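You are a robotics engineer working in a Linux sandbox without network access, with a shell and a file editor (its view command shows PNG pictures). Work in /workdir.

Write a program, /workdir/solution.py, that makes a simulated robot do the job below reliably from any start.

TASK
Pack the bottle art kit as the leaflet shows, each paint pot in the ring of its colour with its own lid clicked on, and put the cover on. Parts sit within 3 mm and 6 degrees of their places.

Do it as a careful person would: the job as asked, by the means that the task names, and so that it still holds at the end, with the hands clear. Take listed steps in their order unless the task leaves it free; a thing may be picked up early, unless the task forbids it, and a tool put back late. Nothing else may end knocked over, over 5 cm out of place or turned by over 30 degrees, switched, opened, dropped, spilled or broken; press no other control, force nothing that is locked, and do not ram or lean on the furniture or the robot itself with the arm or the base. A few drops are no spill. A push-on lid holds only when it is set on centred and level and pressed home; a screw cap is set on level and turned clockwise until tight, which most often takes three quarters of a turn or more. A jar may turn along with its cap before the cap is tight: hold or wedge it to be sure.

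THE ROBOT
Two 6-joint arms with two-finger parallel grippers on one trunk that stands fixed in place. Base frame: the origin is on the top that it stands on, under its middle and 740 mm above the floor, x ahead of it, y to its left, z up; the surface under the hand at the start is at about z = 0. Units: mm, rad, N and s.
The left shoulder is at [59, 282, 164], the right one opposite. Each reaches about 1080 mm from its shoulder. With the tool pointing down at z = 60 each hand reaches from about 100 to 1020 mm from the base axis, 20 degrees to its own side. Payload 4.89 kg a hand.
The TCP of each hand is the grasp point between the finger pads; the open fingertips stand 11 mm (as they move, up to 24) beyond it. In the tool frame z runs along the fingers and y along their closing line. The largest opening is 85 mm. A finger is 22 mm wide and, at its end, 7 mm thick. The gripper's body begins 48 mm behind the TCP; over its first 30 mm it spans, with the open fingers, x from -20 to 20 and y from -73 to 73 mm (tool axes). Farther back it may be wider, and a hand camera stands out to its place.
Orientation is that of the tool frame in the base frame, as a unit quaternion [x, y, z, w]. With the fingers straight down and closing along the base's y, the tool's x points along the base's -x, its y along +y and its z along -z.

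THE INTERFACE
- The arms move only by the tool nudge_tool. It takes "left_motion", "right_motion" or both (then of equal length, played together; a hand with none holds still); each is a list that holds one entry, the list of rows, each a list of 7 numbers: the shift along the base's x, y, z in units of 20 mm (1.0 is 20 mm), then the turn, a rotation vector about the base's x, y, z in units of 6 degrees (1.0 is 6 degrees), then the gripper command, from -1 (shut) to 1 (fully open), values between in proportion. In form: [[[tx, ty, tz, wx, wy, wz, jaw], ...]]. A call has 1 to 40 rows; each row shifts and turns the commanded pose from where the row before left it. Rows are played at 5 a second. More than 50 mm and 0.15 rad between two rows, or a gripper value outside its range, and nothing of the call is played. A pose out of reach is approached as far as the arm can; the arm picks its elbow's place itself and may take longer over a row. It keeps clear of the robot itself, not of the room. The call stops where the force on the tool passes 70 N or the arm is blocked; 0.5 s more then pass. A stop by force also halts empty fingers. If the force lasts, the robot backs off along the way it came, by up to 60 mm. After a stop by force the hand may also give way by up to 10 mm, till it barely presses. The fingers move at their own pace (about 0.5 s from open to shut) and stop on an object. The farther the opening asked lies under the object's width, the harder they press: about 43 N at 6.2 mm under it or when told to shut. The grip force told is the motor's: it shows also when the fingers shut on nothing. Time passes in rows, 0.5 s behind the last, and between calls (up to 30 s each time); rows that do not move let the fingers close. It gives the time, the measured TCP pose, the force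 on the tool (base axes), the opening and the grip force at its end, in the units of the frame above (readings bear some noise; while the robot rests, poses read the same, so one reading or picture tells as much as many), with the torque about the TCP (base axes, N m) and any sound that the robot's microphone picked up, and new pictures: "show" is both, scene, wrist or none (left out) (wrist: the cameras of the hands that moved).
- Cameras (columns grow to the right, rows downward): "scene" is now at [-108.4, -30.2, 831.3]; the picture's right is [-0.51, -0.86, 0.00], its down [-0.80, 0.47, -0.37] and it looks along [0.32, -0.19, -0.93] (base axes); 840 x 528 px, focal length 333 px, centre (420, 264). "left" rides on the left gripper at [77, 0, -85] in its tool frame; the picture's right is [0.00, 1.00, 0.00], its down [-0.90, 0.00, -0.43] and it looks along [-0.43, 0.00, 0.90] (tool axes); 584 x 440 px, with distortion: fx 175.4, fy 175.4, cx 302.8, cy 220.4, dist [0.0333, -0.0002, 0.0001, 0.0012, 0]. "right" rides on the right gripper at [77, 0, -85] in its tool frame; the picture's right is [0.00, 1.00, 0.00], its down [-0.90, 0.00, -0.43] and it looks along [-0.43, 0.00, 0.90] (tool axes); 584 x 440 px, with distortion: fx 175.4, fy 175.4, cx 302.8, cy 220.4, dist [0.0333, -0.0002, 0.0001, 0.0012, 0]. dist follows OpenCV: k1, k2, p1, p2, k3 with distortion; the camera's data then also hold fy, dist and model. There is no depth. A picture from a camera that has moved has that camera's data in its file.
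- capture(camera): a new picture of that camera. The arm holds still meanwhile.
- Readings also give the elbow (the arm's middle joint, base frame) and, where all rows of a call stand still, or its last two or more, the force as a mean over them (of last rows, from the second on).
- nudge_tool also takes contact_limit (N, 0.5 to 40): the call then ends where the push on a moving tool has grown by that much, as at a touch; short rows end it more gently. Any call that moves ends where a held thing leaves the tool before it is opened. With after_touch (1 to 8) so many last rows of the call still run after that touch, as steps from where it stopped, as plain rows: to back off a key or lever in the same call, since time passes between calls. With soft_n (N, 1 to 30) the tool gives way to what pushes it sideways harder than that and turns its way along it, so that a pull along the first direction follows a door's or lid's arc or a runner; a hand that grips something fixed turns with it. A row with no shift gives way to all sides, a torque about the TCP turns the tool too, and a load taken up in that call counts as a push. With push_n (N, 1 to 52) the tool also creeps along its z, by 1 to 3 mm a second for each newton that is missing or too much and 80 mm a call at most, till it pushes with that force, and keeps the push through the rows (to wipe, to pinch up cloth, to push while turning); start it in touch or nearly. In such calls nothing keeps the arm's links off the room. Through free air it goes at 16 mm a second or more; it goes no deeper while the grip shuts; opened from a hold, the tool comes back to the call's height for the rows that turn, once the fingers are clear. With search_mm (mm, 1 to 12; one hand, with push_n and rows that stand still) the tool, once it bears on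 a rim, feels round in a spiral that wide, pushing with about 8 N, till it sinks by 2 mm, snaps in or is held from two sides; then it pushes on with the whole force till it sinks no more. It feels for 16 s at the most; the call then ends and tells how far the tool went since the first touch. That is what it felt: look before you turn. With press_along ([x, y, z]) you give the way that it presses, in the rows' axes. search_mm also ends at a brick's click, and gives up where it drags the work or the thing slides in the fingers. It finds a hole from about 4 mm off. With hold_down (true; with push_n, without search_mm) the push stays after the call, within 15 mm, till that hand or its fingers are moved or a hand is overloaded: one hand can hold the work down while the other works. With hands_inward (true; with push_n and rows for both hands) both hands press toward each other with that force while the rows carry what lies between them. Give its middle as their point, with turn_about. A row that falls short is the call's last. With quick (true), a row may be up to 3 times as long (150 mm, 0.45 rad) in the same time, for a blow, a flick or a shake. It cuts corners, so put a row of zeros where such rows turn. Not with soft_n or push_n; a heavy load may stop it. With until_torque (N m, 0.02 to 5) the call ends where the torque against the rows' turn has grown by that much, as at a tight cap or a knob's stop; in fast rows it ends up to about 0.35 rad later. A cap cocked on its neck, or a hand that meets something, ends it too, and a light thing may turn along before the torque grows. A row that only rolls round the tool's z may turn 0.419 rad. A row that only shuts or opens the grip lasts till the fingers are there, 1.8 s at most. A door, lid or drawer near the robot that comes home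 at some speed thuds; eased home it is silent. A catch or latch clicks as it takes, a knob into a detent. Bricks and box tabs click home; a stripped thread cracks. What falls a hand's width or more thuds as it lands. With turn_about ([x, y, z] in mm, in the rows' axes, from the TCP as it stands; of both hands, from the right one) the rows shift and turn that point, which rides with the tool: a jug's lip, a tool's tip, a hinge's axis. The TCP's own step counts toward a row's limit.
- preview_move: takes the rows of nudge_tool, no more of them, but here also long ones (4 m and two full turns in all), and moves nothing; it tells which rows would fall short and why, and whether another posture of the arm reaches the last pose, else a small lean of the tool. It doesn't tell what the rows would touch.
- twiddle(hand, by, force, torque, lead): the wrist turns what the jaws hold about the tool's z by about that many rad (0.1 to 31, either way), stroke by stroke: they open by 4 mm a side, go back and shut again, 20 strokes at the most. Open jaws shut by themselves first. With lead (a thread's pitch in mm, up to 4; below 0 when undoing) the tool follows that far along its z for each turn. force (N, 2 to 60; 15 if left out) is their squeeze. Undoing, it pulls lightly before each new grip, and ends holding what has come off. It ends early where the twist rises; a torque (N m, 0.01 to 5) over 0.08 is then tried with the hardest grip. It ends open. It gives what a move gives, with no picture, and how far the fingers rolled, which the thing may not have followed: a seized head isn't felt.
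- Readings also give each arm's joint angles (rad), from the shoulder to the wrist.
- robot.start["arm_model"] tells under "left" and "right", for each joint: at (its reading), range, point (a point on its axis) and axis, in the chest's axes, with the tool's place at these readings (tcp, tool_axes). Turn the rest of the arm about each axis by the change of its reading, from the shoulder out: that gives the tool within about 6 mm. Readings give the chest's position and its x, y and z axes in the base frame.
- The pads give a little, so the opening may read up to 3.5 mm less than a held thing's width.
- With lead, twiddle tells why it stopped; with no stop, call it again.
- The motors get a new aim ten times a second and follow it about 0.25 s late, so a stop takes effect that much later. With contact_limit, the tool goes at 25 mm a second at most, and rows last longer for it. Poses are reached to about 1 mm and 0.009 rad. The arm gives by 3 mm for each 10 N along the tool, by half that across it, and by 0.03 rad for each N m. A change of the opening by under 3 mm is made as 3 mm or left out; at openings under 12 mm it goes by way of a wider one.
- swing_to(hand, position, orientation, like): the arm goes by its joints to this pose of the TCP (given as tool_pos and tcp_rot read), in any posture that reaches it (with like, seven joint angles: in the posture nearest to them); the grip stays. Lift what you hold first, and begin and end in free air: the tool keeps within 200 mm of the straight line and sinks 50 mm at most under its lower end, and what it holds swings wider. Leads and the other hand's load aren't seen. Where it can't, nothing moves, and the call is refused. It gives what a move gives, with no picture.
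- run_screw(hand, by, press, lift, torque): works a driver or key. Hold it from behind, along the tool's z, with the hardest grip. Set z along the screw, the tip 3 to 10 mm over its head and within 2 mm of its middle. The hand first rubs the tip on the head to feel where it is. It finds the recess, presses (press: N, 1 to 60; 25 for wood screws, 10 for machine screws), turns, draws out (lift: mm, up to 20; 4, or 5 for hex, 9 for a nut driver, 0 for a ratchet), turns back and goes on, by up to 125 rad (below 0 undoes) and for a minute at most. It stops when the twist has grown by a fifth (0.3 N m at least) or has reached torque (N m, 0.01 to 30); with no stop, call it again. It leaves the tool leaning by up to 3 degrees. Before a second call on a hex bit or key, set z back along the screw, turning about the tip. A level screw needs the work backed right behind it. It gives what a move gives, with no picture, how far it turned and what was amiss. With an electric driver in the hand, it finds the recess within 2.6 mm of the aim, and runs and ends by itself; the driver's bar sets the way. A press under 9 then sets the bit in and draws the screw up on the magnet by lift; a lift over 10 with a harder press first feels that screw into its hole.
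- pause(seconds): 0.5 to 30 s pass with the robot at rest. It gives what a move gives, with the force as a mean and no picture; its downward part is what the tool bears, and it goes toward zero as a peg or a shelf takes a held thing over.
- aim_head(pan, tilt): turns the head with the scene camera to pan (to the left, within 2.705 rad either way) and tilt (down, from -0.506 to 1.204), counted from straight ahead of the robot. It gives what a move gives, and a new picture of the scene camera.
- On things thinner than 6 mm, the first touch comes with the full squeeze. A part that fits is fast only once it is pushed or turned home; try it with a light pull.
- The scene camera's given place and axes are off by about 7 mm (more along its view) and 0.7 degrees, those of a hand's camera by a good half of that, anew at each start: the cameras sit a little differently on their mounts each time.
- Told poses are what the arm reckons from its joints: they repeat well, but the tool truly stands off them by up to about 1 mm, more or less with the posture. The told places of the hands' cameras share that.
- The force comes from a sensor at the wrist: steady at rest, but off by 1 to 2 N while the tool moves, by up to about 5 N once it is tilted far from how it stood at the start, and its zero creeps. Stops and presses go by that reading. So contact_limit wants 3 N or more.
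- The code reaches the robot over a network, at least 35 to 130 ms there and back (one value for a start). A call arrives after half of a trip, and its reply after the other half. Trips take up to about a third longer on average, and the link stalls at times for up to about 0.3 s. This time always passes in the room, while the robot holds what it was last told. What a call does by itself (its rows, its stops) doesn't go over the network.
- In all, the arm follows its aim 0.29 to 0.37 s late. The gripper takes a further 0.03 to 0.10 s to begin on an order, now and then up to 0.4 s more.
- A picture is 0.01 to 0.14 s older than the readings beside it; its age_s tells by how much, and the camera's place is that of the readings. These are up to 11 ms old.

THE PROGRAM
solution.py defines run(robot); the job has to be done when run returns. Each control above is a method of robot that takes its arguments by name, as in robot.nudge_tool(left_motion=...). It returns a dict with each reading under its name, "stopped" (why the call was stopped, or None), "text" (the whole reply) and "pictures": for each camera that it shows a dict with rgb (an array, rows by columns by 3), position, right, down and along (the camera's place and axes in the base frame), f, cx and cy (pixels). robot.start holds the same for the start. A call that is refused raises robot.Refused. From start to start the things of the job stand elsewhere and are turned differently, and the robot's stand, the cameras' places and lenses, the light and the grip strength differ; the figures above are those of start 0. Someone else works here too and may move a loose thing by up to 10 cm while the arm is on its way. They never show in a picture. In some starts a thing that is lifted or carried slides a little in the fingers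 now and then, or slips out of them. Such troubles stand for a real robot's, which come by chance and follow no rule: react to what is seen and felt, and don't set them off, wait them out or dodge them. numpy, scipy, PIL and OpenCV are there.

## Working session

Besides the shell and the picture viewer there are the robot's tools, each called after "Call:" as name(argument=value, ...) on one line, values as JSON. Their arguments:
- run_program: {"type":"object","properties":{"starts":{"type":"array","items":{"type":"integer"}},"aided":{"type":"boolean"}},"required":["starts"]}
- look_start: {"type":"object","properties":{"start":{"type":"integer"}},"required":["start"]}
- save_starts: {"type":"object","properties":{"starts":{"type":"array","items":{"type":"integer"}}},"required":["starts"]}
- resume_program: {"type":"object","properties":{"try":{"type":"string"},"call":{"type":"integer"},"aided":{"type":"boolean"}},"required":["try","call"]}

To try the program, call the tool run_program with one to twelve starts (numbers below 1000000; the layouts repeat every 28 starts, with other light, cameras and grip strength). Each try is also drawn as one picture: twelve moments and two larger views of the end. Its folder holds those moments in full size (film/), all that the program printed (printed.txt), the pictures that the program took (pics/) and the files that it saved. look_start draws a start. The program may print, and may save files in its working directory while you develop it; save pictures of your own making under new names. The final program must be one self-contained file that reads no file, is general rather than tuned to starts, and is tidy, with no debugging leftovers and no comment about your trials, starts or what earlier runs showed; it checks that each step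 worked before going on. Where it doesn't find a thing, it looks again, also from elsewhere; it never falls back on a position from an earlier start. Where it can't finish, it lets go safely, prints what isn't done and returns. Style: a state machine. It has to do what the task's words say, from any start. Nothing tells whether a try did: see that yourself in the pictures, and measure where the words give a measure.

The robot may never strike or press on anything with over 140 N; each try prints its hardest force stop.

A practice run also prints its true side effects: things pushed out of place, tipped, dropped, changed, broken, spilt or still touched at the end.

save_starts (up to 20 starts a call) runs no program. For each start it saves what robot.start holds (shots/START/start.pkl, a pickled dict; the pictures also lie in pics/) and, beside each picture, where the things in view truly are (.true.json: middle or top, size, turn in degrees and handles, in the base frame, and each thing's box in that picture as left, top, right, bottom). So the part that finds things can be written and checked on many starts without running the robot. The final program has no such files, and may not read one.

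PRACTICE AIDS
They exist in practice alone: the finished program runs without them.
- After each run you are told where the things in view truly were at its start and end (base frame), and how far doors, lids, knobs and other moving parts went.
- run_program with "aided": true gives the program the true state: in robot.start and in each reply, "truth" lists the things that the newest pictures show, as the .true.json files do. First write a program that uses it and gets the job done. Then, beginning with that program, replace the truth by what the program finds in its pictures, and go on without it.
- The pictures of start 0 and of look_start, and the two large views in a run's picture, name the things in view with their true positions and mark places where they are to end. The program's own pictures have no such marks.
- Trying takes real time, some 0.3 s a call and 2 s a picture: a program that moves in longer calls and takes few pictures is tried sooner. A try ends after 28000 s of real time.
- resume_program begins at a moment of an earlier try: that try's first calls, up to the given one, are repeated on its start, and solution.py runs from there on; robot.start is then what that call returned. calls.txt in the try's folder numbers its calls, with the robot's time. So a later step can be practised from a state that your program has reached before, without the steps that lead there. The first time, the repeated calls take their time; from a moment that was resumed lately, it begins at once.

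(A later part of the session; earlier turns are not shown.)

```bash
cd /workdir; cat src/p2_kit.py src/p3_plan.py src/p4_arm.py
```

```text
# ---------------------------------------------------------------------------
# The kit. Round parts have their axis along their z, the others lie along their x.
# ---------------------------------------------------------------------------
BOARD_TOP = 9.0
FOAM_TOP = 22.7             # above the case's foot; the case's frame lies in the foam's top
WELL_DEPTH, POCKET_DEPTH, BRUSH_REST = 13.6, 8.6, 9.0
WELLS = {'green': (-1, 51), 'yellow': (-48, 51), 'blue': (-95, 51),
         'black': (-1, 5), 'white': (-48, 5), 'red': (-95, 5)}
DAUBER_HOLE, POCKET = (42, 28), (90, 21)
BRUSH_LINES = {'purple': -60, 'orange': -34}
LID_SEAT = 22.8             # of a lid's rim above the foot of its pot


class Kind:
    """Shape of a part and how to take hold of it.

    pinch: points that may lie between the pads; beyond: how far the fingertips reach past them;
    leans: angles between the fingers and the part's z, the best first; spins: turns about z that
    leave the part's place the same; drop: how far it may slide into its place by itself.
    """

    def __init__(self, name, solids, width=0.0, pinch=(), beyond=0.0, leans=(), spins=24, drop=0.0):
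        self.name, self.solids, self.width, self.drop = name, solids, width, drop
        self.round = spins > 2
        self.spins = [turn(k * 2 * np.pi / spins * Z) for k in range(spins)]
        self.skin = np.vstack([solid.skin() for solid in solids])
        self.middle = (self.skin.max(0) + self.skin.min(0)) / 2
        self.grasps, self.grasp_costs = [], []
        for point, lean, sign, less in itertools.product(pinch, leans, (1, -1), (0, 2.5)):
            if sign > 0 or lean % 180:
                for spin in self.spins if self.round else (np.eye(4), turn(np.pi * Z)):
                    self.grasps.append(shift(point) @ spin @ turn(sign * lean * DEG * Y) @ DOWN
                                       @ shift(0, 0, beyond - less - fingertip(width)))
                    self.grasp_costs.append(min(abs(lean - leans[0]), 45) / 6 + 1.6 * less + (point != pinch[0]))
        self.grasps, self.grasp_costs = np.array(self.grasps), np.array(self.grasp_costs)


def drum(radius, low, high):
    return rod((0, 0, low), (0, 0, high), radius)


ANY_LEAN = (0, 15, 30, 45, 60, 75, 90, 120)
POT = Kind('pot', [drum(14, 0, 22), drum(12, 22, 30)], 28, [(0, 0, 16)], 4.5, ANY_LEAN, drop=7)
LID = Kind('lid', [drum(15.5, 0, 11)], 31, [(0, 0, 6)], 3.8, (0, 12, 60, 90, 120, 180), drop=1)
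DAUBER = Kind('dauber', [drum(13, 0, 18), drum(7, 18, 40)], 14, [(0, 0, 30)], 7, ANY_LEAN, drop=2)
BRUSH = Kind('brush', [drum(5, -79.5, 79.5)], 10, [(0, 0, -5), (0, 0, -20), (0, 0, 10)], 6, (90, 75, 105, 60, 120), drop=3.5)
BOTTLE = Kind('bottle', [box((-46, -23, 0), (23, 23, 19)), rod((23, 0, 9.5), (46, 0, 9.5), 9)],
              45, [(-4, 0, 9.5)], 4, (0, 15), spins=1, drop=7)
COVER = Kind('cover', [box((-124.5, -79.5, 0), (124.5, 79.5, 54)), box((-30, -8, 54), (30, 8, 72))],
             16, [(0, 0, 64)], 6, (0, 12), spins=2, drop=1)
CASE = Kind('case', [box((-126, -81, -FOAM_TOP), (126, 81, -WELL_DEPTH)), box((-120, -75, -WELL_DEPTH), (120, 75, 0))]
            + [box((x - 4, -74, 0), (x + 4, -20, 11.5)) for x in (-40, 40)], spins=1)


class Part:
    """A thing of the kit, where it was last seen, and its place in the case."""

    def __init__(self, kind, colour, place=None):
        self.kind, self.colour, self.place = kind, colour, place
        self.pose = None
        self.packed = False

    def __str__(self):
        return f'{self.colour} {self.kind.name}'

    def solids(self):
        return [] if self.pose is None else [solid.at(self.pose) for solid in self.kind.solids]

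    def middle(self):
        return carry(self.pose, self.kind.middle)


def leaflet_order():
    """The parts in the order in which the leaflet packs them."""
    parts = []
    for row in (('green', 'yellow', 'blue'), ('black', 'white', 'red')):
        parts += [Part(POT, colour, shift(*WELLS[colour], -WELL_DEPTH)) for colour in row]
        parts += [Part(LID, colour, shift(*WELLS[colour], LID_SEAT - WELL_DEPTH)) for colour in row]
    parts.append(Part(DAUBER, 'sponge', shift(*DAUBER_HOLE, -WELL_DEPTH)))
    parts.append(Part(BOTTLE, 'white', shift(*POCKET, -POCKET_DEPTH) @ turn(90 * DEG * Z)))
    parts += [Part(BRUSH, colour, shift(5, y, BRUSH_REST) @ turn(90 * DEG * Y)) for colour, y in BRUSH_LINES.items()]
    parts.append(Part(COVER, 'clear', shift(0, 0, -WELL_DEPTH)))
    return parts


# The work place, in the frame of the board: its origin lies under the middle of the board's far edge.
BOARD = box((-345, -435, -20), (0, 435, BOARD_TOP))
TABLE = box((-1500, -1500, -100), (1500, 1500, 0))
LEAFLET = box((0, -226, 0), (40, 226, 310)).at(shift(1, 0, 0) @ turn(33 * DEG * Y))
SURROUNDINGS = [LEAFLET, box((225, -1500, 0), (400, 1500, 1500)), box((125, -1500, 430), (400, 1500, 900)),
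                box((-1000, 715, 0), (400, 900, 1500))]


class World:
    """What is known of the things on the table."""

    def __init__(self):
        self.board = None
        self.case = Part(CASE, 'kit')
        self.parts = leaflet_order()
        self.racks = {}

    def part(self, kind, colour):
        return next(part for part in self.parts if part.kind is kind and part.colour == colour)

    def things(self):
        return [thing for thing in [self.case] + self.parts if thing.pose is not None]

    def set_case(self, pose):
        """What is packed goes along with the case."""
        for part in self.parts:
            if part.packed:
                part.pose = pose @ inverse(self.case.pose) @ part.pose
        self.case.pose = pose

    def ground(self, points, with_case=True):
        """Height of the table, the board or the case's foam under each point."""
        on_board = (np.abs(carry(inverse(self.board @ BOARD.pose), points)[:, :2]) < BOARD.half[:2]).all(1)
        height = np.where(on_board, BOARD_TOP, 0.0)
        if with_case and self.case.pose is not None:
            local = carry(inverse(self.case.pose), points)
            height = np.where((np.abs(local[:, :2]) < (120, 75)).all(1), points[:, 2] - local[:, 2], height)
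        return height

    def space(self, *without):
        if self.board is None:
            return Space(ROBOT_BODY + [solid.at(shift(485, 0, 0)) for solid in SURROUNDINGS[1:3]],
                         [box((-1500, -1500, -100), (1500, 1500, 85))])
        loose = [TABLE, BOARD.at(self.board)] + [rack for pair in self.racks.values() for rack in pair]
        loose += [solid for thing in self.things() if thing not in without for solid in thing.solids()]
        return Space(ROBOT_BODY + [solid.at(self.board) for solid in SURROUNDINGS], loose)


# ---------------------------------------------------------------------------
# Planning of grasps, placements and routes
# ---------------------------------------------------------------------------
LOOK_HEIGHT = 55.0          # of the hand above a grasp, for the last look
ABOVE_PLACE = 40.0          # of a part above its place, before it is let down


def raised(tool, height, along=Z):
    return shift(height * along) @ tool


def shortfall(room, wanted):
    return np.maximum(1 - room / wanted, 0)


def rate_columns(space, tools, alongs, heights, opening, load=None):
    """Cost of going straight in to each of the poses; infinite where something is in the way."""
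    stack = np.repeat(tools[:, None], len(heights), 1)
    stack[..., :3, 3] += np.array(heights)[:, None] * np.broadcast_to(alongs, (len(tools), 3))[:, None]
    cost = np.full(len(tools), np.inf)
    fits = np.flatnonzero(space.hand_room(stack[:, 0], opening) > 1)
    if len(fits):
        stack = stack[fits].reshape(-1, 4, 4)
        arm = space.arm_room(stack, opening, load).reshape(len(fits), -1).min(1)
        hand = space.hand_room(stack, opening).reshape(len(fits), -1)[:, 1:].min(1)
        cost[fits] = np.where((hand > 1) & (arm > 0), 5 * shortfall(hand, 6) + 3 * shortfall(arm, 25), np.inf)
    return cost


def hand_lean(tools):
    return np.arccos(np.clip(-tools[:, 2, 2], -1, 1)) / DEG


def plan_places(world, part, held, goal, surface):
    """Ways to bring the part, held as `held`, to `goal` in the frame `surface`, best first.

    Each is (cost, tool pose with the part in its place, height above that at which to let go).
    """
    kind, up = part.kind, surface[:3, 2]
    tools = np.array([surface @ goal @ spin @ inverse(held) for spin in kind.spins])
    opening = kind.width + 5
    lowest = carry(inverse(surface) @ tools, hand_balls(opening)[:, :3])[..., 2].min(1)
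    drops = np.maximum(1.6 - lowest, 0)
    usable = drops <= kind.drop
    if not usable.any():
        return []
    tools, drops = tools[usable], drops[usable]
    releases = np.array([raised(tool, drop, up) for tool, drop in zip(tools, drops)])
    cost = rate_columns(world.space(part), releases, up, (0, 4.5, 18, ABOVE_PLACE + 15), opening, carry(held, kind.skin))
    cost += drops / 3 + hand_lean(tools) / 15
    return [(cost[i], tools[i], drops[i]) for i in np.argsort(cost) if np.isfinite(cost[i])]


class Pick:
    def __init__(self, cost, grasp, tool, along, opening):
        self.cost, self.grasp, self.tool, self.along, self.opening = cost, grasp, tool, along, opening


def plan_picks(world, part, tool_now):
    """The grasps that can be reached, best first."""
    kind, space = part.kind, world.space(part)
    tools = part.pose @ kind.grasps
    keep = (hand_lean(tools) < 70) & (np.abs(tools[:, 2, 1]) < 0.6) & np.isfinite(joints_for(tools)).all(1)
    tools, grasps = tools[keep], kind.grasps[keep]
    if not keep.any():
        return []
    roll = np.abs(joints_for(tools)[:, 5] - joints_for(tool_now[None])[0, 5])
    base = kind.grasp_costs[keep] + 0.25 * roll + 5 * np.abs(tools[:, 2, 1])
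    picks = []
    for spare, penalty in ((18, 0), (10, 1.5), (6, 3)):
        if len([pick for pick in picks if pick.cost < penalty + 2]) > 3:
            break
        for alongs, extra in ((-tools[:, :3, 2], 0), (np.tile(Z, (len(tools), 1)), 0.5)):
            cost = base + penalty + extra + rate_columns(space, tools, alongs, (0, 4.5, 18, 35, LOOK_HEIGHT), kind.width + spare)
            picks += [Pick(cost[i], grasps[i], tools[i], alongs[i], kind.width + spare) for i in np.flatnonzero(np.isfinite(cost))]
    return sorted(picks, key=lambda pick: pick.cost)


def plan_route(space, start, goal, opening, load=None, margin=12.0):
    """Legs (end pose, extra turns) from start to goal, as low and direct as the room allows, or None."""
    ends = space.hand_room(np.array([start, goal]), opening, load)
    slack = min(space.arm_room(np.array([start, goal]), opening, load).min(), 0) - 0.5

    def clear(tools, wanted):
        return (space.arm_room(tools, opening, load).min() >= slack
                and space.hand_room(tools, opening, load).min() >= wanted
                and np.abs(np.diff(joints_for(tools), axis=0)).max() < 0.4)

    def across(a, b):
        for extra in (0, 1, -1):
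            tools = blend(a, b, extra)
            if clear(tools, min(margin, space.hand_room(np.array([a, b]), opening, load).min() - 1)):
                return b, extra

    def stations(a, b):
        for (x, y), share in itertools.product(((330, -150), (260, 60), (400, -330), (380, 120), (300, -560)),
                                               (0.5, 0.0, 1.0)):
            for extra in (0, 1, -1):
                tools = blend(a, b, extra)
                station = tools[int(share * (len(tools) - 1))].copy()
                station[:3, 3] = x, y, max(a[2, 3], b[2, 3])
                yield station

    for detour, rise in itertools.product((False, True), (0, 15, 35, 60, 100)):
        level = max(start[2, 3], goal[2, 3]) + rise
        a, b = raised(start, level - start[2, 3]), raised(goal, level - goal[2, 3])
        if rise == 0 and ends.min() >= 40:
            a, b = start, goal
        up, down = blend(start, a), blend(b, goal)
        if space.hand_room(np.array([a, b]), opening, load).min() < margin and gap(a, b) > 30:
            continue
        if not (clear(up, min(ends[0], margin) - 3) and clear(down, min(ends[1], margin) - 3)):
            continue
        for station in stations(a, b) if detour else [None]:
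            legs = [across(a, b)] if station is None else [across(a, station)]
            if station is not None and legs[0] is not None:
                legs.append(across(station, b))
            if all(leg is not None for leg in legs):
                return [(a, 0)] + legs + [(goal, 0)]
    return None


# ---------------------------------------------------------------------------
# Moving the arms
# ---------------------------------------------------------------------------
class Trouble(Exception):
    """A step did not work out; the state machine decides how to go on."""


class Arm:
    """The right arm, which does the work, and the parking of the left one."""

    def __init__(self, robot):
        self.robot, self.reading = robot, robot.start
        self.opening = FULL_OPENING

    def pose(self, side='right'):
        rotvec = Rotation.from_quat(self.reading[f'{side}_tcp_rot']).as_rotvec()
        return shift(self.reading[f'{side}_tool_pos']) @ turn(rotvec)

    @property
    def width(self):
        return self.reading['right_gripper_width']

    @property
    def force(self):
        return np.array(self.reading['right_ft_force'])

    def play(self, tools, side='right', **options):
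        """Goes through the poses, one a row, and tells whether the call was stopped."""
        jaw = 2 * (self.opening if side == 'right' else FULL_OPENING) / FULL_OPENING - 1
        steps = np.diff(tools[:, :3, 3], axis=0) / 20
        turns = rotvec_of(tools[1:] @ inverse(tools[:-1])) / (6 * DEG)
        rows = np.column_stack([steps, turns, np.full(len(steps), jaw)]).tolist()
        for first in range(0, len(rows), 40):
            self.reading = self.robot.nudge_tool(**{f'{side}_motion': [rows[first:first + 40]]}, **options)
            if self.reading['stopped']:
                return True
        return False

    def follow(self, legs, step=40.0):
        tools = [self.pose()]
        for end, extra_turns in legs:
            if gap(tools[-1], end) > 0.3 or np.linalg.norm(rotvec_of(end @ inverse(tools[-1]))) > 0.003:
                tools += list(blend(tools[-1], end, extra_turns, step, 0.14))[int(len(tools) == 1):]
        if len(tools) > 1 and (self.play(np.array(tools)) or gap(self.pose(), legs[-1][0]) > 4):
            raise Trouble('the arm was held up on its way')

    def park_left(self):
        """Draws the left arm back and folds it upright, out of the right one's way."""
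        start = self.pose('left')
        drawn = shift(430 - start[0, 3], 0, 0) @ start
        first = joints_for((MIRROR @ drawn @ MIRROR)[None])[0]
        upright = np.r_[first[0], PARKED[1:5], first[5]]
        joints = np.vstack([np.linspace(first, upright, 18), np.linspace(upright, PARKED, 18)[1:]])
        tools = np.concatenate([blend(start, drawn, step=40), MIRROR @ tools_for(joints) @ MIRROR])
        if self.play(tools, 'left') or gap(self.pose('left'), tools[-1]) > 40:
            raise Trouble('the left arm could not be parked')
```

```bash
cd /workdir; cat src/p5_fit.py src/p6_find.py
```

```text
# ---------------------------------------------------------------------------
# Pictures, and fitting the outline of a known shape to their edges
# ---------------------------------------------------------------------------
class View:
    """A picture of the hand camera. `mount` corrects the camera's told place (see calibrate)."""

    def __init__(self, picture, tool, opening, mount):
        self.image = picture['rgb'].astype(np.float32)
        self.layers = {}
        self.size = np.array(self.image.shape[1::-1])
        self.focal = np.array([picture['f'], picture.get('fy', picture['f'])])
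        self.centre = np.array([picture['cx'], picture['cy']])
        self.distortion = np.array(picture.get('dist', np.zeros(5)), float)
        axes = np.column_stack([picture['right'], picture['down'], picture['along']])
        self.told = shift(picture['position']) @ turn(Rotation.from_matrix(axes).as_rotvec())
        self.tool, self.opening = tool, opening
        self.set_mount(mount)

    def set_mount(self, mount):
        self.camera = self.told @ mount
        self.eye = self.camera[:3, 3]
        self.free = np.zeros(self.image.shape[:2], np.uint8)
        self.free[3:-3, 3:-3] = 1
        tip, half = fingertip(self.opening), self.opening / 2
        pad = box((-11.8, half - 1, tip - 38), (11.8, half + 9, tip + 1)).corners()
        links = np.array([(x, half + y, tip - back) for x in (-15, 15) for y, back in ((0, 25), (14, 22), (36, 46), (0, 90), (50, 90))])
        palm = box((-22, -45, -75), (24, 45, -46)).corners()
        for points in (pad, links, pad * (1, -1, 1), links * (1, -1, 1), palm):
            self.blank(carry(self.tool, points))

    def blank(self, points):
        """Marks the hull of the points as hidden."""
        points = points[(points - self.eye) @ self.camera[:3, 2] > 15]
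        if len(points) > 2:
            cv2.fillConvexPoly(self.free, cv2.convexHull(np.round(self.project(points)).astype(np.int32)), 0)

    def project(self, points):
        q = (points - self.eye) @ self.camera[:3, :3]
        x, y = (q[..., i] / np.maximum(q[..., 2], 1.0) for i in (0, 1))
        r = np.minimum(x * x + y * y, 20)
        k1, k2, p1, p2, k3 = self.distortion
        gain = 1 + r * (k1 + r * (k2 + r * k3))
        return np.stack([x * gain + 2 * p1 * x * y + p2 * (r + 2 * x * x),
                         y * gain + 2 * p2 * x * y + p1 * (r + 2 * y * y)], -1) * self.focal + self.centre

    def at_height(self, pixels, z):
        """Where the rays through the pixels meet the level z."""
        matrix = np.array([[self.focal[0], 0, self.centre[0]], [0, self.focal[1], self.centre[1]], [0, 0, 1]])
        flat = cv2.undistortPointsIter(np.array(pixels, float).reshape(-1, 1, 2), matrix, self.distortion,
                                       None, None, (cv2.TERM_CRITERIA_COUNT, 20, 0))[:, 0]
        rays = np.column_stack([flat, np.ones(len(flat))]) @ self.camera[:3, :3].T
        return self.eye + rays * (z - self.eye[2]) / np.minimum(rays[:, 2:], -1e-3)

    def lookup(self, layer, pixels):
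        index = np.clip(np.round(pixels), 0, self.size - 1).astype(int)
        return layer[index[..., 1], index[..., 0]]

    def sees(self, points, solids=()):
        """Which of the points are in the picture and not behind the hand or one of the solids."""
        seen = self.lookup(self.free, self.project(points)) > 0
        if len(solids) and seen.any():
            rays = points[:, None] + unit(self.eye - points)[:, None] * RAY_STEPS[:, None]
            middle = points.mean(0)
            reach = np.linalg.norm(rays - middle, axis=-1).max()
            for solid in solids:
                if solid.distance(middle) < reach:
                    seen &= solid.distance(rays).min(1) > 1.0
        return seen

    def find_edges(self, pixels, normals, reach):
        """Offset along each normal of the clearest edge within reach, and that edge's contrast."""
        offsets = np.arange(-reach - 2, reach + 2.01, 0.25)
        across = pixels[:, None] + normals[:, None] * offsets[:, None]
        sideways = normals[:, None, ::-1] * (1, -1)
        profile = sum(cv2.remap(self.image, (across + k * sideways).astype(np.float32), None, cv2.INTER_CUBIC,
                                borderMode=cv2.BORDER_REPLICATE) for k in (-0.9, 0, 0.9)) / 3
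        slope = 4 * np.linalg.norm(gaussian_filter1d(profile, 2.0, axis=1, order=1), axis=2)
        left, middle, right = slope[:, 7:-9], slope[:, 8:-8], slope[:, 9:-7]
        offsets = offsets[8:-8]
        merit = np.sqrt(middle) * np.exp(-(offsets / reach) ** 2) * ((middle >= left) & (middle > right))
        rows, best = np.arange(len(pixels)), merit.argmax(1)
        left, middle, right = left[rows, best], middle[rows, best], right[rows, best]
        fine = 0.125 * (left - right) / np.minimum(left - 2 * middle + right, -1e-6)
        return offsets[best] + np.clip(fine, -0.2, 0.2), np.where(merit[rows, best] > 0, middle, 0)


RAY_STEPS = np.array([3.0, 6, 10, 15, 21, 28, 36, 46, 58, 72, 88])


class Lines:
    """Edges that show from wherever one looks down on them: points, directions along them, weights."""

    def __init__(self, points, tangents, weights):
        self.points, self.tangents, self.weights = points, tangents, weights

    def outline(self, eye):
        return self.points, self.tangents, self.weights


def lines_of(*loops):
    """Lines from closed polygons, each given as (corners, spacing, weight)."""
    points, tangents, weights = [], [], []
    for corners, spacing, weight in loops:
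        for a, b in zip(corners, np.roll(corners, -1, 0)):
            count = max(int(np.linalg.norm(b - a) / spacing), 1)
            points += [a + (b - a) * (k + 0.5) / count for k in range(count)]
            tangents += [unit(b - a)] * count
            weights += [weight] * count
    return Lines(np.array(points), np.array(tangents), np.array(weights))


def rectangle(half_x, half_y, z=0.0, centre=(0, 0)):
    return np.array([(centre[0] + i * half_x, centre[1] + j * half_y, z) for i, j in ((1, 1), (-1, 1), (-1, -1), (1, -1))])


class Mesh:
    """A shape lofted along z through sections (z, radius or (half x, half y, squareness), paint up to the next)."""

    def __init__(self, sections, frame=np.eye(4), around=40):
        angle = (np.arange(around) + 0.5) * 2 * np.pi / around
        rings, paints, sharp = [], [], []
        for (z0, size0, paint), (z1, size1, _) in zip(sections, sections[1:]):
            a, b = (np.array([z, *(size if np.ndim(size) else (size, size, 2))], float) for z, size in ((z0, size0), (z1, size1)))
            count = int(np.abs(b - a)[:3].max() / 3.5) + 1
            rings += [a + (b - a) * k / count for k in range(count)]
            paints += [paint] * count
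        z, half_x, half_y, power = np.array(rings + [b]).T[..., None]
        scale = (np.abs(np.cos(angle)) ** power + np.abs(np.sin(angle)) ** power) ** (-1 / power)
        grid = carry(frame, np.stack([half_x * scale * np.cos(angle), half_y * scale * np.sin(angle), z + 0 * angle], -1))
        turned = np.roll(grid, -1, 1)
        vector_area = np.cross(turned[1:] - grid[:-1], grid[1:] - turned[:-1]).reshape(-1, 3) / 2
        self.centres = ((grid[:-1] + grid[1:] + turned[:-1] + turned[1:]) / 4).reshape(-1, 3)
        self.normals, self.areas = unit(vector_area), np.linalg.norm(vector_area, axis=1)
        self.paints = np.repeat(paints, around)
        face = np.arange(len(self.centres)).reshape(-1, around)
        self.first = np.r_[face[:-1].ravel(), face.ravel()]
        self.second = np.r_[face[1:].ravel(), np.roll(face, -1, 1).ravel()]
        starts = np.vstack([grid[1:-1].reshape(-1, 3), turned[:-1].reshape(-1, 3)])
        ends = np.vstack([turned[1:-1].reshape(-1, 3), turned[1:].reshape(-1, 3)])
        self.points, self.tangents = (starts + ends) / 2, unit(ends - starts)
        self.lengths = np.linalg.norm(ends - starts, axis=1)
        bend = (self.normals[self.first] * self.normals[self.second]).sum(1)
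        self.convex = ((self.centres[self.second] - self.centres[self.first]) * self.normals[self.first]).sum(1) < 1e-6
        self.painted = self.paints[self.first] != self.paints[self.second]
        self.creased = (bend < 0.5) & self.convex
        self.known = (self.paints[self.first] != 'metal') | (self.paints[self.second] != 'metal')
        self.inner = []

    def patches(self, eye):
        """Points on the visible faces with their paints, and points just outside the silhouette."""
        facing = (self.normals * unit(eye - self.centres)).sum(1)
        shown = np.cumsum(self.areas * np.maximum(facing, 0))
        faces = np.searchsorted(shown, (np.arange(90) + 0.5) / 90 * shown[-1])
        faces = faces[self.unhidden(self.centres[faces], eye)]
        rim = np.cumsum(self.lengths * (facing[self.first] * facing[self.second] < 0) * self.convex)
        edges = np.searchsorted(rim, (np.arange(40) + 0.5) / 40 * rim[-1])
        outward = unit(np.cross(self.tangents[edges], eye - self.points[edges]))
        outward *= np.sign((outward * (self.normals[self.first[edges]] + self.normals[self.second[edges]])).sum(1))[:, None]
        halo = self.points[edges] + 3.5 * outward
        return self.centres[faces], self.paints[faces], halo[self.misses(halo, eye)]

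    def misses(self, points, eye):
        """Which lines of sight through the points pass the shape by."""
        rays = points[:, None] + unit(eye - points)[:, None] * np.arange(-30, 31, 4.0)[:, None]
        return np.all([solid.distance(rays).min(1) > 1 for solid in self.inner] + [np.ones(len(points), bool)], 0)

    def outline(self, eye):
        """The edges that show from `eye` (in the shape's frame): silhouette, borders of paint and creases."""
        facing = (self.normals * unit(eye - self.centres)).sum(1)
        a, b = facing[self.first], facing[self.second]
        inside = np.minimum(a, b) > 0.15
        weights = self.lengths / 2.2 * self.known * np.maximum.reduce(
            [(a * b < 0) & self.convex, inside & self.painted, 0.3 * (inside & self.creased)])
        chosen = np.flatnonzero(weights > 0.02)
        chosen = chosen[self.unhidden(self.points[chosen], eye)]
        return self.points[chosen], self.tangents[chosen], weights[chosen]

    def unhidden(self, points, eye):
        """Which of the points on the shape no other part of it hides."""
        rays = points[:, None] + unit(eye - points)[:, None] * RAY_STEPS[1:8, None]
        return np.all([solid.distance(rays).min(1) > -0.5 for solid in self.inner] + [np.ones(len(points), bool)], 0)


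class Sighting:
    """A shape's outline matched with the edges in one view."""

    def __init__(self, view, shape, pose, reach, hiders=()):
        points, tangents, weights = shape.outline(carry(inverse(pose), view.eye))
        points, tangents = carry(pose, points), tangents @ pose[:3, :3].T
        seen = view.sees(points, hiders) if len(points) else np.zeros(0, bool)
        self.share = weights[seen].sum() / max(weights.sum(), 1e-9)
        self.points, self.weights = points[seen], weights[seen]
        self.misses = self.contrast = np.zeros(0)
        self.slopes = np.zeros((0, 3))
        if seen.any():
            pixels = view.project(self.points)
            jacobian = np.stack([view.project(self.points + 0.1 * axis) - pixels for axis in np.eye(3)], -1) / 0.1
            along = np.einsum('nij,nj->ni', jacobian, tangents[seen])
            normals = unit(along)[:, ::-1] * (1, -1)
            self.weights = self.weights * np.minimum(np.linalg.norm(along, axis=1), 1.2)
            self.misses, self.contrast = view.find_edges(pixels, normals, reach)
            self.slopes = np.einsum('ni,nij->nj', normals, jacobian)
        self.trust = self.weights * self.contrast ** 2 / (self.contrast ** 2 + 8.0 ** 2)

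    def rows(self, frame):
        """How the misses shrink with a small shift and turn of the shape in the given frame."""
        return np.hstack([self.slopes @ frame[:3, :3], np.cross(self.points - frame[:3, 3], self.slopes) @ frame[:3, :3]])


def moved(frame, change):
    return frame @ shift(change[:3]) @ turn(change[3:]) @ inverse(frame)


def solve(rows, misses, trust, change, spread, softness):
    """One robust least-squares step; `change` is held to zero within `spread`."""
    step = np.zeros(len(change))
    for _ in range(4):
        weights = trust / (1 + ((misses - rows @ step) / softness) ** 2)
        normal = rows.T @ (weights[:, None] * rows) + np.diag(spread ** -2.0)
        step = np.linalg.solve(normal, rows.T @ (weights * misses) - change / spread ** 2)
    return step, normal


class Fit:
    """The pose near `guess` at which the shape's outline lies best on the edges in the views.

    spread: how far off the guess may be along (mm) and about (degrees) the axes of `frame`.
    support: the share of the visible outline that lies on an edge; length: how much of it is visible.
    """

    def __init__(self, shape, guess, views, frame, spread, hiders=(), reaches=(4, 3, 2, 1.5, 1.5)):
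        spread = np.array(spread, float) * (1, 1, 1, DEG, DEG, DEG)
        self.change, self.pose = np.zeros(6), guess
        for reach in reaches:
            sightings = [Sighting(view, shape, self.pose, reach, hiders) for view in views]
            rows = np.vstack([sighting.rows(shift(self.change[:3] @ frame[:3, :3].T) @ frame) for sighting in sightings])
            misses, trust, weights, contrast = (np.concatenate([getattr(sighting, name) for sighting in sightings])
                                                for name in ('misses', 'trust', 'weights', 'contrast'))
            step, normal = solve(rows, misses, trust, self.change, spread, 0.3 * reach)
            self.change = self.change + step
            self.pose = moved(frame, self.change) @ guess
        self.length = weights.sum()
        self.share = max(sighting.share for sighting in sightings)
        self.support = weights[(np.abs(misses - rows @ step) < 0.7) & (contrast > 3.5)].sum() / max(self.length, 1e-9)
        self.error = np.sqrt(np.diag(np.linalg.inv(normal)))


# How the things look. The paint 'own' is the part's colour.
RING_RADIUS = 20.5
CASE_LINES = lines_of(*[(circle(RING_RADIUS / np.cos(np.pi / 48), 0, 48, well), 9, 1.0) for well in WELLS.values()],
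                      (circle(13.9, 0, 32, DAUBER_HOLE), 9, 0.3), (rectangle(24.35, 47.25, 0, POCKET), 4, 0.3),
                      (rectangle(120, 75), 4, 0.4))
BOARD_LINES = lines_of((rectangle(172.5, 435, BOARD_TOP, (-172.5, 0)), 10, 1.0))
ALONG_X = shift(0, 0, 9.5) @ turn(90 * DEG * Y)
POT.mesh = Mesh([(0, 0, 'white'), (0, 12.5, 'white'), (2.5, 14, 'own'), (20, 14, 'white'), (22, 13.6, 'white'), (23, 12, 'white'),
                 (30, 12, 'white'), (30, 10, 'white'), (28, 10, 'own'), (28, 0, None)])
LID.mesh = Mesh([(0, 0, 'own'), (0, 15.5, 'own'), (10.5, 15.5, 'own'), (10.5, 0, None)])
DAUBER.mesh = Mesh([(0, 0, 'sponge'), (0, 13, 'sponge'), (14, 13, 'wood'), (18, 13, 'wood'), (18, 7, 'wood'), (40, 7, 'wood'), (40, 0, None)])
BRUSH.mesh = Mesh([(-79.5, 0, 'own'), (-79.5, 2.8, 'own'), (-73, 4.6, 'own'), (-10, 5, 'own'), (41.3, 4.6, 'metal'), (60, 2, 'metal'), (60, 0, None)], around=20)
BOTTLE.mesh = Mesh([(-46, 0, 'own'), (-46, (8.5, 19.5, 4), 'own'), (-44, (9.5, 21, 4), 'own'), (10, (9.5, 22.8, 4), 'own'), (16, (9.5, 21.8, 4), 'own'),
                    (20, (9.2, 18.5, 3.5), 'own'), (23, (9, 12, 2.5), 'own'), (24, 8.6, 'own'), (34, 7, 'own'), (46, 6.3, 'own'), (46, 0, None)], ALONG_X)
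COVER.mesh = Mesh([(-30, 0, 'handle'), (-30, (9, 8, 12), 'handle'), (30, (9, 8, 12), 'handle'), (30, 0, None)], shift(0, 0, 53.5) @ ALONG_X)
for kind in (POT, DAUBER):
    kind.mesh.inner = kind.solids
BOTTLE.mesh.inner = [box((-45, -19, 1.5), (19, 19, 17.5)), rod((19, 0, 9.5), (45, 0, 9.5), 6.5)]


# ---------------------------------------------------------------------------
# Finding things by their colours
# ---------------------------------------------------------------------------
BOARD_COLOUR = np.array([180.0, 155.0, 125.0])
HUES = {'red': (12, 0.35, 0.65), 'purple': (66, 0.25, 0.5), 'blue': (134, 0.25, 0.5),       # angle and chroma ramp
        'green': (221, 0.25, 0.5), 'yellow': (277, 0.5, 0.85), 'orange': (321, 0.45, 0.7)}


def ramp(values, low, high):
    return np.clip((values - low) / (high - low), 0, 1)


def add_layers(view, balance):
    """For each paint, how well each pixel agrees with it (0 to 1)."""
    rgb = cv2.GaussianBlur(view.image, (0, 0), 0.7) * balance + 8
    red, blue = np.log(rgb[..., 0] / rgb[..., 1]), np.log(rgb[..., 2] / rgb[..., 1])
    chroma, angle, warmth = np.hypot(red, blue), np.arctan2(blue, red) / DEG, red - blue

    def against_surroundings(level):
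        small = cv2.resize(np.clip(level, 0, 255).astype(np.uint8), None, fx=0.25, fy=0.25, interpolation=cv2.INTER_AREA)
        hidden = cv2.resize(view.free, small.shape[::-1], interpolation=cv2.INTER_NEAREST) == 0
        small[hidden] = np.median(small[~hidden])
        return level / np.maximum(cv2.resize(cv2.medianBlur(small, 29), level.shape[::-1]), 1)

    light, pale = against_surroundings(rgb.max(2)), against_surroundings(rgb.min(2))
    layers = {name: ramp(np.abs((angle - hue + 180) % 360 - 180), 28, 16) * ramp(chroma, low, high)
              for name, (hue, low, high) in HUES.items()}
    neutral = ramp(chroma, 0.3, 0.15)
    layers['white'] = ramp(pale, 1.05, 1.35) * neutral
    layers['black'] = ramp(light, 0.62, 0.42) * ramp(chroma, 0.35, 0.2)
    layers['sponge'] = ramp(light, 0.8, 0.6) * ramp(light, 0.2, 0.32) * ramp(warmth, 0.38, 0.22) * ramp(chroma, 0.4, 0.3)
    layers['wood'] = ramp(warmth, 0.12, 0.25) * ramp(chroma, 0.55, 0.4) * ramp(np.abs((angle - 305 + 180) % 360 - 180), 40, 25)
    layers['handle'] = ramp(light, 0.92, 0.72) * ramp(red, 0.12, 0.22) * ramp(chroma, 0.7, 0.5) * ramp(blue, 0.1, 0)
    layers['metal'] = ramp(warmth, 0.36, 0.2) * ramp(chroma, 0.4, 0.3)
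    view.layers = {name: layer.astype(np.float32) for name, layer in layers.items()}


def colour_balance(views):
    """Gains that give the board its usual colour; most of the table in front of the robot is board."""
    points = np.array([(x, y, BOARD_TOP) for x in range(200, 480, 12) for y in range(-420, 220, 12)], float)
    colours = np.vstack([view.lookup(view.image, view.project(points[view.sees(points)])) for view in views]) + 1
    warmth = np.log(colours[:, 0] / colours[:, 2])
    board = colours[(warmth > np.percentile(warmth, 45)) & (warmth < np.percentile(warmth, 90))]
    gains = BOARD_COLOUR / np.median(board, 0)
    return (gains / gains[1]).astype(np.float32)


def find_board(views):
    points = []
    for view in views:
        solid = cv2.erode(((view.layers['wood'] > 0.6) * view.free).astype(np.uint8), np.ones((5, 5)))
        rows, columns = np.nonzero(solid[::4, ::4])
        spots = view.at_height(4 * np.column_stack([columns, rows]), BOARD_TOP) if len(rows) else np.zeros((0, 3))
        points.append(spots[np.linalg.norm(spots[:, :2] - view.eye[:2], axis=1) < 260])
    points = np.vstack(points)
    best = None
    for yaw in np.arange(-8, 8.1, 1) * DEG:
        local = carry(turn(-yaw * Z), points)
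        cells = np.histogram2d(local[:, 0], local[:, 1], (np.arange(0, 700, 4), np.arange(-800, 640, 4)))[0] > 0
        filled = cv2.boxFilter(cv2.dilate(cells.astype(np.float32), np.ones((3, 3))), -1, (218, 87), borderType=cv2.BORDER_CONSTANT)
        filled = cv2.GaussianBlur(filled, (0, 0), 2)
        i, j = np.unravel_index(filled.argmax(), filled.shape)
        if best is None or filled.max() > best[0]:
            best = filled.max(), turn(yaw * Z) @ shift(4 * i + 2 + 172.5, 4 * j - 800, 0)
    fit = Fit(BOARD_LINES, best[1], views, best[1] @ BOARD.pose, (20, 20, 0.01, 0.01, 0.01, 3), reaches=(12, 9, 6, 4, 3, 2))
    return fit.pose if best[0] > 0.4 else None


def own_paint(thing):
    return {DAUBER: 'sponge', COVER: 'handle', CASE: 'yellow'}.get(thing.kind, thing.colour)


def colour_match(thing, view, pose, offsets):
    """How well the view's colours bear out the thing at the pose, shifted by each of the offsets."""
    def mean(paint, points):
        if not len(points):
            return 0.0
        pixels = view.project(carry(pose, points) + offsets[:, None])
        seen = view.lookup(view.free, pixels)
        return (view.lookup(view.layers[paint], pixels) * seen).sum(1) / np.maximum(seen.sum(1), 0.5 * len(points))

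    if thing.kind is CASE:
        return sum(mean(colour, circle(17.8, 0, 20, well)) - mean(colour, circle(24, 0, 20, well))
                   for colour, well in WELLS.items()) / len(WELLS)
    points, paints, halo = thing.kind.mesh.patches(carry(inverse(pose), view.eye))
    own = own_paint(thing)
    mine = np.isin(paints, ('own', own))
    score = mean(own, points[mine]) - mean(own, halo)
    if mine.all():
        return score
    other = paints[~mine][0]
    return 0.75 * score + 0.25 * mean(other, points[~mine]) - 0.35 * mean(own, points[~mine])


def attitudes(kind):
    """The ways in which a thing of this kind may rest, and the point of it at the middle of its own colour."""
    def around(count, first=np.eye(4), span=2 * np.pi):
        return [turn(k * span / count * Z) @ first for k in range(count)]
    if kind is POT:
        return [np.eye(4)] + around(16, turn(90 * DEG * Y)), (0, 0, 16)
    if kind is DAUBER:
        return [np.eye(4)] + around(12, turn(90 * DEG * Y)), (0, 0, 8)
    if kind is BRUSH:
        return around(60, turn(90 * DEG * Y)), (0, 0, -19)
    return {LID: ([np.eye(4)], (0, 0, 8)), BOTTLE: (around(24), (-8, 0, 12)),
            COVER: (around(12, span=np.pi), (0, 0, 67)), CASE: (around(60), (*WELLS['yellow'], 0))}[kind]


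def resting(world, kind, pose):
    """The pose, raised or lowered so that the thing stands on what is under its middle."""
    if kind in (CASE, COVER):
        level = BOARD_TOP
    else:
        level = world.ground(carry(pose, kind.middle[None]))[0]
        level += RACK_HEIGHT * (kind is BRUSH and level == BOARD_TOP)
    return raised(pose, level - carry(pose, kind.skin)[:, 2].min())


RACK_HEIGHT = 10.0


def proposals(world, thing, views, height):
    """Places where patches of the thing's own colour show, those seen most often first."""
    spots = []
    for view in views:
        mask = ((view.layers[own_paint(thing)] > 0.45) * view.free).astype(np.uint8)
        _, _, stats, centres = cv2.connectedComponentsWithStats(cv2.morphologyEx(mask, cv2.MORPH_CLOSE, np.ones((3, 3))))
        keep = np.flatnonzero((stats[1:, 4] > 14) & (stats[1:, 4] < 7000)) + 1
        if len(keep):
            places = view.at_height(centres[keep], height)
            off_axis = np.linalg.norm(places[:, :2] - view.eye[:2], axis=1)
            spots += [(min(area, 250) / (1 + (far / 150) ** 2), place)
                      for place, far, area in zip(places, off_axis, stats[keep, 4]) if far < 300]
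    fixtures = world.space().fixed + [RIGHT_BASE]
    chosen = []
    for _, place in sorted(spots, key=lambda spot: -spot[0]):
        if place[0] > -120 and all(np.linalg.norm(place - other) > 14 for other in chosen) \
                and min(solid.distance(place) for solid in fixtures) > -8:
            chosen.append(place)
    return chosen[:40]


def hiders_of(world, *without):
    return [solid for thing in world.things() if thing not in without
            for solid in (thing.solids()[2:] if thing.kind is CASE else thing.solids())]


def best_views(world, thing, views, place, count=3):
    """The views that show the place best."""
    solids = ROBOT_BODY + [RIGHT_BASE, LEAFLET.at(world.board)] + world.part(COVER, 'clear').solids()[:thing.kind is not COVER]
    around = circle(10, 0, 6) + place
    rated = []
    for view in views:
        steepness = unit(view.eye - place)[2]
        if steepness > 0.55 and view.sees(around).all():
            ray = np.linspace(place + 12 * unit(view.eye - place), view.eye, 24)
            if min(solid.distance(ray).min() for solid in solids) > 0:
                rated.append((steepness / np.linalg.norm(view.eye - place), view))
    return [view for _, view in sorted(rated, key=lambda item: -item[0])[:count]]


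def grid(half, step):
    steps = np.arange(-half, half + 0.01, step)
    return np.array([(x, y, 0.0) for x in steps for y in steps])


def slide_to_match(thing, views, poses, offsets):
    """The best of the poses and offsets by colour, as (score, pose)."""
    scores = np.array([np.mean([colour_match(thing, view, pose, offsets) for view in views], 0) for pose in poses])
    i, j = np.unravel_index(scores.argmax(), scores.shape)
    return scores[i, j], shift(offsets[j]) @ poses[i]


def polish_match(thing, views, pose, half=3.0, angles=(0,)):
    middle = shift(carry(pose, thing.kind.middle))
    return slide_to_match(thing, views, [middle @ turn(a * DEG * Z) @ inverse(middle) @ pose for a in angles], grid(half, 1.5))


def candidates(world, thing, views):
    """Poses at which the views may show the thing, as (colour score, pose, views), best first."""
    kind = thing.kind
    turns, anchor = attitudes(kind)
    found = []
    for place in proposals(world, thing, views, {CASE: 32, COVER: 76, BRUSH: 24}.get(kind, 20)):
        shown = best_views(world, thing, views, place)
        if shown:
            poses = [resting(world, kind, shift(place) @ attitude @ shift(-np.array(anchor))) for attitude in turns]
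            score, pose = slide_to_match(thing, shown[:2], poses, grid(12, 4 if len(poses) < 20 else 3))
            if score > 0.12:
                step = 360 / len(turns) / 3
                angles = (0,) if kind.round and tilt_of(pose) < 0.1 else (-step, 0, step)
                shown = best_views(world, thing, views, carry(pose, anchor)) or shown
                found.append((*polish_match(thing, shown, resting(world, kind, pose), angles=angles), shown))
    return sorted(found, key=lambda item: -item[0])
```

```bash
cd /workdir; cat build.py dev_rec.py rec.py devlib.py truth.py b_survey.py t6.py t3.py par.sh; ls runs
```

```text
import sys,glob,re
# build.py final | dev [body]
mode=sys.argv[1]
src=''.join(open(f).read() for f in sorted(glob.glob('/workdir/src/p*.py')))
if mode=='final':
    src=''.join(l for l in src.splitlines(True) if not l.rstrip().endswith('#DBG'))
else:
    src+=open('/workdir/dev_rec.py').read()
    src+=open(sys.argv[2]).read() if len(sys.argv)>2 else '\n_run=run\ndef run(robot):\n    global REC\n    REC=Recorder(robot)\n    _run(REC)\n'
open('/workdir/solution.py','w').write(src)


# ---- development only
import pickle as _pk, time as _tm
def LOG(*a):
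    with open('log.txt','a') as f: print(*[np.round(x,2).tolist() if isinstance(x,(np.ndarray,np.floating,float)) else x for x in a],file=f)
class Recorder:
    def __init__(s,robot):
        s._r=robot; s.start=robot.start; s.Refused=robot.Refused; s.n=0; s.clock=0
        _pk.dump(('start',{},robot.start),open('rec.pkl','wb'))
    def __getattr__(s,name):
        f=getattr(s._r,name)
        def call(**kw):
            r=f(**kw); s.n+=1; s.clock=r.get('clock',s.clock)
            with open('rec.pkl','ab') as o: _pk.dump((name,kw,r),o)
            return r
        return call
import pickle,cv2,numpy as np,sys,glob
def load(run):
    out=[]
    with open(glob.glob(f'/workdir/runs/{run}/rec.pkl')[0],'rb') as f:
        while True:
            try: out.append(pickle.load(f))
            except EOFError: return out
def shots(R):
    """(picture, reading, reply, call index)"""
    out=[]; last=R[0][2]
    for i,(n,kw,r) in enumerate(R[1:],1):
        if 'right_tool_pos' in r: last=r
        if r.get('pictures') and 'right' in r['pictures']: out.append((r['pictures']['right'],last,r,i))
    return out
def sheet(ims,cols,out='/workdir/pics/a.png'):
    ims=list(ims)
    while len(ims)%cols: ims.append(ims[0]*0)
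    cv2.imwrite(out,np.vstack([np.hstack(ims[i:i+cols]) for i in range(0,len(ims),cols)]))
if __name__=='__main__':
    S=shots(load(sys.argv[1])); ims=[]; rows=int(sys.argv[3]) if len(sys.argv)>3 else 300
    for i in eval(sys.argv[2]):
        im=S[i][0]['rgb'][:rows,:,::-1].copy(); cv2.putText(im,f'{i} c{S[i][3]}',(5,rows-8),0,.6,(0,0,255),2); ims.append(im)
    sheet(ims,3)
import glob,os
for f in sorted(glob.glob('/workdir/src/p*.py')): exec(compile(open(f).read(),f,'exec'))
from rec import load,shots,sheet
from truth import true_name
np.set_printoptions(precision=2,suppress=True,linewidth=200)
RUNS=sorted(os.path.basename(r) for r in glob.glob('/workdir/runs/01[12]_*'))
def tool_of(rd): return shift(rd['right_tool_pos'])@turn(Rotation.from_quat(rd['right_tcp_rot']).as_rotvec())
def views_of(S,mount=np.eye(4)): return [View(p,tool_of(rd),rd['right_gripper_width'],mount) for p,rd,_,_ in S]
def true_pose(p,t):
    R=turn(t['yaw']*DEG*Z)
    if p.kind is BRUSH: R=R@turn(90*DEG*Y)
    elif p.kind is BOTTLE: R=turn((t['yaw']+90)*DEG*Z)
    elif t['tilt']: R=turn((1 if p.kind is LID else -1)*t['tilt']*DEG*Y)@(R if not p.kind.round else np.eye(4))
    mid=p.kind.middle if p.kind is not CASE else np.array([0,0,17-FOAM_TOP])
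    return shift(t['centre'])@R@shift(-mid)
def true_world(S):
    T={}
    for s in S[::-1]:
        for t in s[2].get('truth',[]): T[t['name']]=t
    w=World()
    for p in [w.case]+w.parts:
        if true_name(p) in T: p.pose=true_pose(p,T[true_name(p)])
    return w
def overlay(view,items,centre,half=45,k=4):
    c=np.round(view.project(np.array(centre,float))).astype(int); x0,y0=c-half
    im=cv2.warpAffine(view.image[:,:,::-1].copy(),np.array([[k,0,-x0*k],[0,k,-y0*k]],float),(2*half*k,2*half*k),flags=cv2.INTER_CUBIC).clip(0,255).astype(np.uint8)
    for shape,pose,*h in items:
        s=Sighting(view,shape,pose,1.5,*h)
        for p,m,c in zip(view.project(s.points),s.misses,s.contrast):
            cv2.circle(im,tuple(np.round((p-(x0,y0))*k).astype(int)),1,(0,255,0) if abs(m)<.7 and c>3.5 else (255,0,255),-1)
    return im
import json,pickle
def truth_of(s):
    T={}
    for c in ['scene','left','right']:
        for t in json.load(open(f'/workdir/shots/{s}/pics/000_{c}.true.json'))['things']: T[t['name']]=t
    return T
STAND={}
def true_name(p):
    k=p.kind.name
    return {'pot':f'{p.colour} kit pot','lid':f'{p.colour} kit pot lid','dauber':'sponge dauber','bottle':'practice bottle','brush':f'{p.colour} kit brush','cover':'clear kit cover','case':'kit case'}[k]

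def run(robot):
    t0=_tm.time()
    robot=Recorder(robot); arm=Arm(robot); w=World()
    def go(T):
        legs=plan_route(w.space(),arm.pose(),T,arm.opening)
        if legs is None: LOG('no route',T[:3,3],w.space().arm_room(np.array([arm.pose(),T]),85)); return False
        try: arm.follow(legs)
        except Trouble as e: LOG(e,T[:3,3],arm.pose()[:3,3],arm.reading['text'][-300:]); return False
        return True
    V=[(390,-480),(390,-270),(390,-60),(390,130),(390,300),(250,280),(110,220),(110,60),(250,100),(250,-150),(110,-130),(250,-400)]
    truth={}
    for i,(x,y) in enumerate(V):
        if go(shift(x+77,y,170)@DOWN):
            r=robot.capture(camera='right')
            for t in r['truth']: truth[t['name']]=t
        if i==0:
            arm.park_left(); LOG('left',arm.reading['left_joint angles'],arm.reading['clock'])
    c=truth['kit case']; C=shift(c['centre'])@turn(c['yaw']*DEG*Z)
    mid=carry(C,(-40,25,0))
    T0=shift(max(mid[0],150),max(mid[1],-180),125)@DOWN; q=joints_for(T0[None])
    for a in (-120,-40,40,120):
        qq=q.copy(); qq[0,5]=a*DEG; T=tools_for(qq)[0]
        if go(T): robot.capture(camera='right')
    for d in (-50,50):
        if go(T@shift(0,d,0)): robot.capture(camera='right')
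    b=truth['purple kit brush']['centre']; w.board=shift(b[0]+235.5,b[1]+266,0)
    nm={'pot':'%s kit pot','lid':'%s kit pot lid','brush':'%s kit brush'}
    for p in [w.case]+w.parts:
        k=p.kind.name
        t=truth.get(nm[k]%p.colour if k in nm else {'dauber':'sponge dauber','bottle':'practice bottle','cover':'clear kit cover','case':'kit case'}[k])
        if t is None: continue
        R=turn(t['yaw']*DEG*Z)
        if p.kind is BRUSH: R=turn(-90*DEG*Z)@turn(90*DEG*Y)
        elif p.kind is BOTTLE: R=turn((t['yaw']+90)*DEG*Z)
        elif t['tilt']: R=turn((1 if p.kind is LID else -1)*t['tilt']*DEG*Y)@(R if not p.kind.round else np.eye(4))
        p.pose=shift(t['centre'])@R@shift(-p.kind.middle)
    for p in sorted([p for p in w.parts if p.pose is not None],key=lambda p:-p.pose[1,3]):
        picks=plan_picks(w,p,arm.pose())
        if not picks: LOG('no pick',str(p)); continue
        k=picks[0]; arm.opening=max(k.opening,50)
        if go(raised(k.tool,LOOK_HEIGHT,k.along)): r=robot.capture(camera='right'); LOG('look',robot.n,str(p))
    arm.opening=85
    if go(shift(330,-60,150)@DOWN):
        rng=np.random.default_rng(int(b[1])%7); LOG('EXP',robot.n)
        def rel(d,n=1,**kw):
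            arm.reading=robot.nudge_tool(right_motion=[[[*[float(x)/20/n for x in d],0,0,0,1.0]]*n],**kw)
        for i in range(8):
            rel([0,0,18]); rel([*rng.uniform(-1.5,1.5,2),-12],2); rel([*rng.uniform(-.5,.5,2),-6],2,contact_limit=5)
    LOG('clock',arm.reading['clock'],'real',t0,_tm.time())
from devlib import *
import time,sys
for run in RUNS[int(sys.argv[1])::2]:
    t0=time.time(); S=shots(load(run)); tw=true_world(S[:12]); V=views_of(S[:12]); bal=colour_balance(V)
    for v in V: add_layers(v,bal)
    w=World(); w.board=find_board(V); b=tw.part(BRUSH,'purple').pose[:3,3]
    t1=time.time(); c=candidates(w,w.case,V); d=inverse(tw.case.pose)@c[0][1]
    print(run[9:],bal,'board',w.board[:2,3]-b[:2],(yaw_of(w.board)/DEG).round(1),'case',[round(float(x[0]),2) for x in c[:4]],d[:3,3].round(),(yaw_of(d)/DEG).round(),round(t1-t0,1),round(time.time()-t1,1))
from rec import *
import re
def looks(run):
    R=load(run); out={}
    for l in open(glob.glob(f'/workdir/runs/{run}/log.txt')[0]):
        if l.startswith('look'):
            a=l.split(); out[' '.join(a[2:])]=R[int(a[1])][2]['pictures']['right']
    return out
if __name__=='__main__':
  sh=[]
  for s in [4,5,6,7,10,11,13,14,18,22,23,25]:
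    im=shots(load(f'012_start{s}'))[13][0]['rgb']; g=cv2.cvtColor(im,cv2.COLOR_RGB2GRAY).astype(float)
    sh.append((s,round(np.percentile(np.abs(cv2.Sobel(cv2.GaussianBlur(g,(0,0),.5),-1,1,0))[:250],99.8)), round(np.median(np.abs(g-cv2.blur(g,(3,3)))[:250])*1.48,1)))
  print(sh)
  ims=[]
  for s,names in [(13,['blue pot','white pot','red lid','green lid','sponge dauber']),(11,['red pot','black pot','white pot','yellow lid','clear cover']),(22,['white pot','white lid','red pot','sponge dauber','clear cover'])]:
    L=looks(f'012_start{s}')
    for n in names:
        im=L[n]['rgb'][175:265,255:345,::-1] if n in L else np.zeros((90,90,3),np.uint8)
        ims.append(cv2.resize(im,None,fx=3.6,fy=3.6,interpolation=cv2.INTER_CUBIC))
  sheet(ims,5)
export OMP_NUM_THREADS=1 OPENBLAS_NUM_THREADS=1
(timeout 570 python3 "$1" 0 "${@:2}" > a.txt 2>&1 & timeout 570 python3 "$1" 1 "${@:2}" > b.txt 2>&1; wait); cat a.txt b.txt
002_start1
004_start2
005_start2
006_start2
007_start2
008_start2
009_start2
011_start0
011_start1
011_start19
011_start8
012_start10
012_start11
012_start13
012_start14
012_start18
012_start22
012_start23
012_start25
012_start4
012_start5
012_start6
012_start7
```

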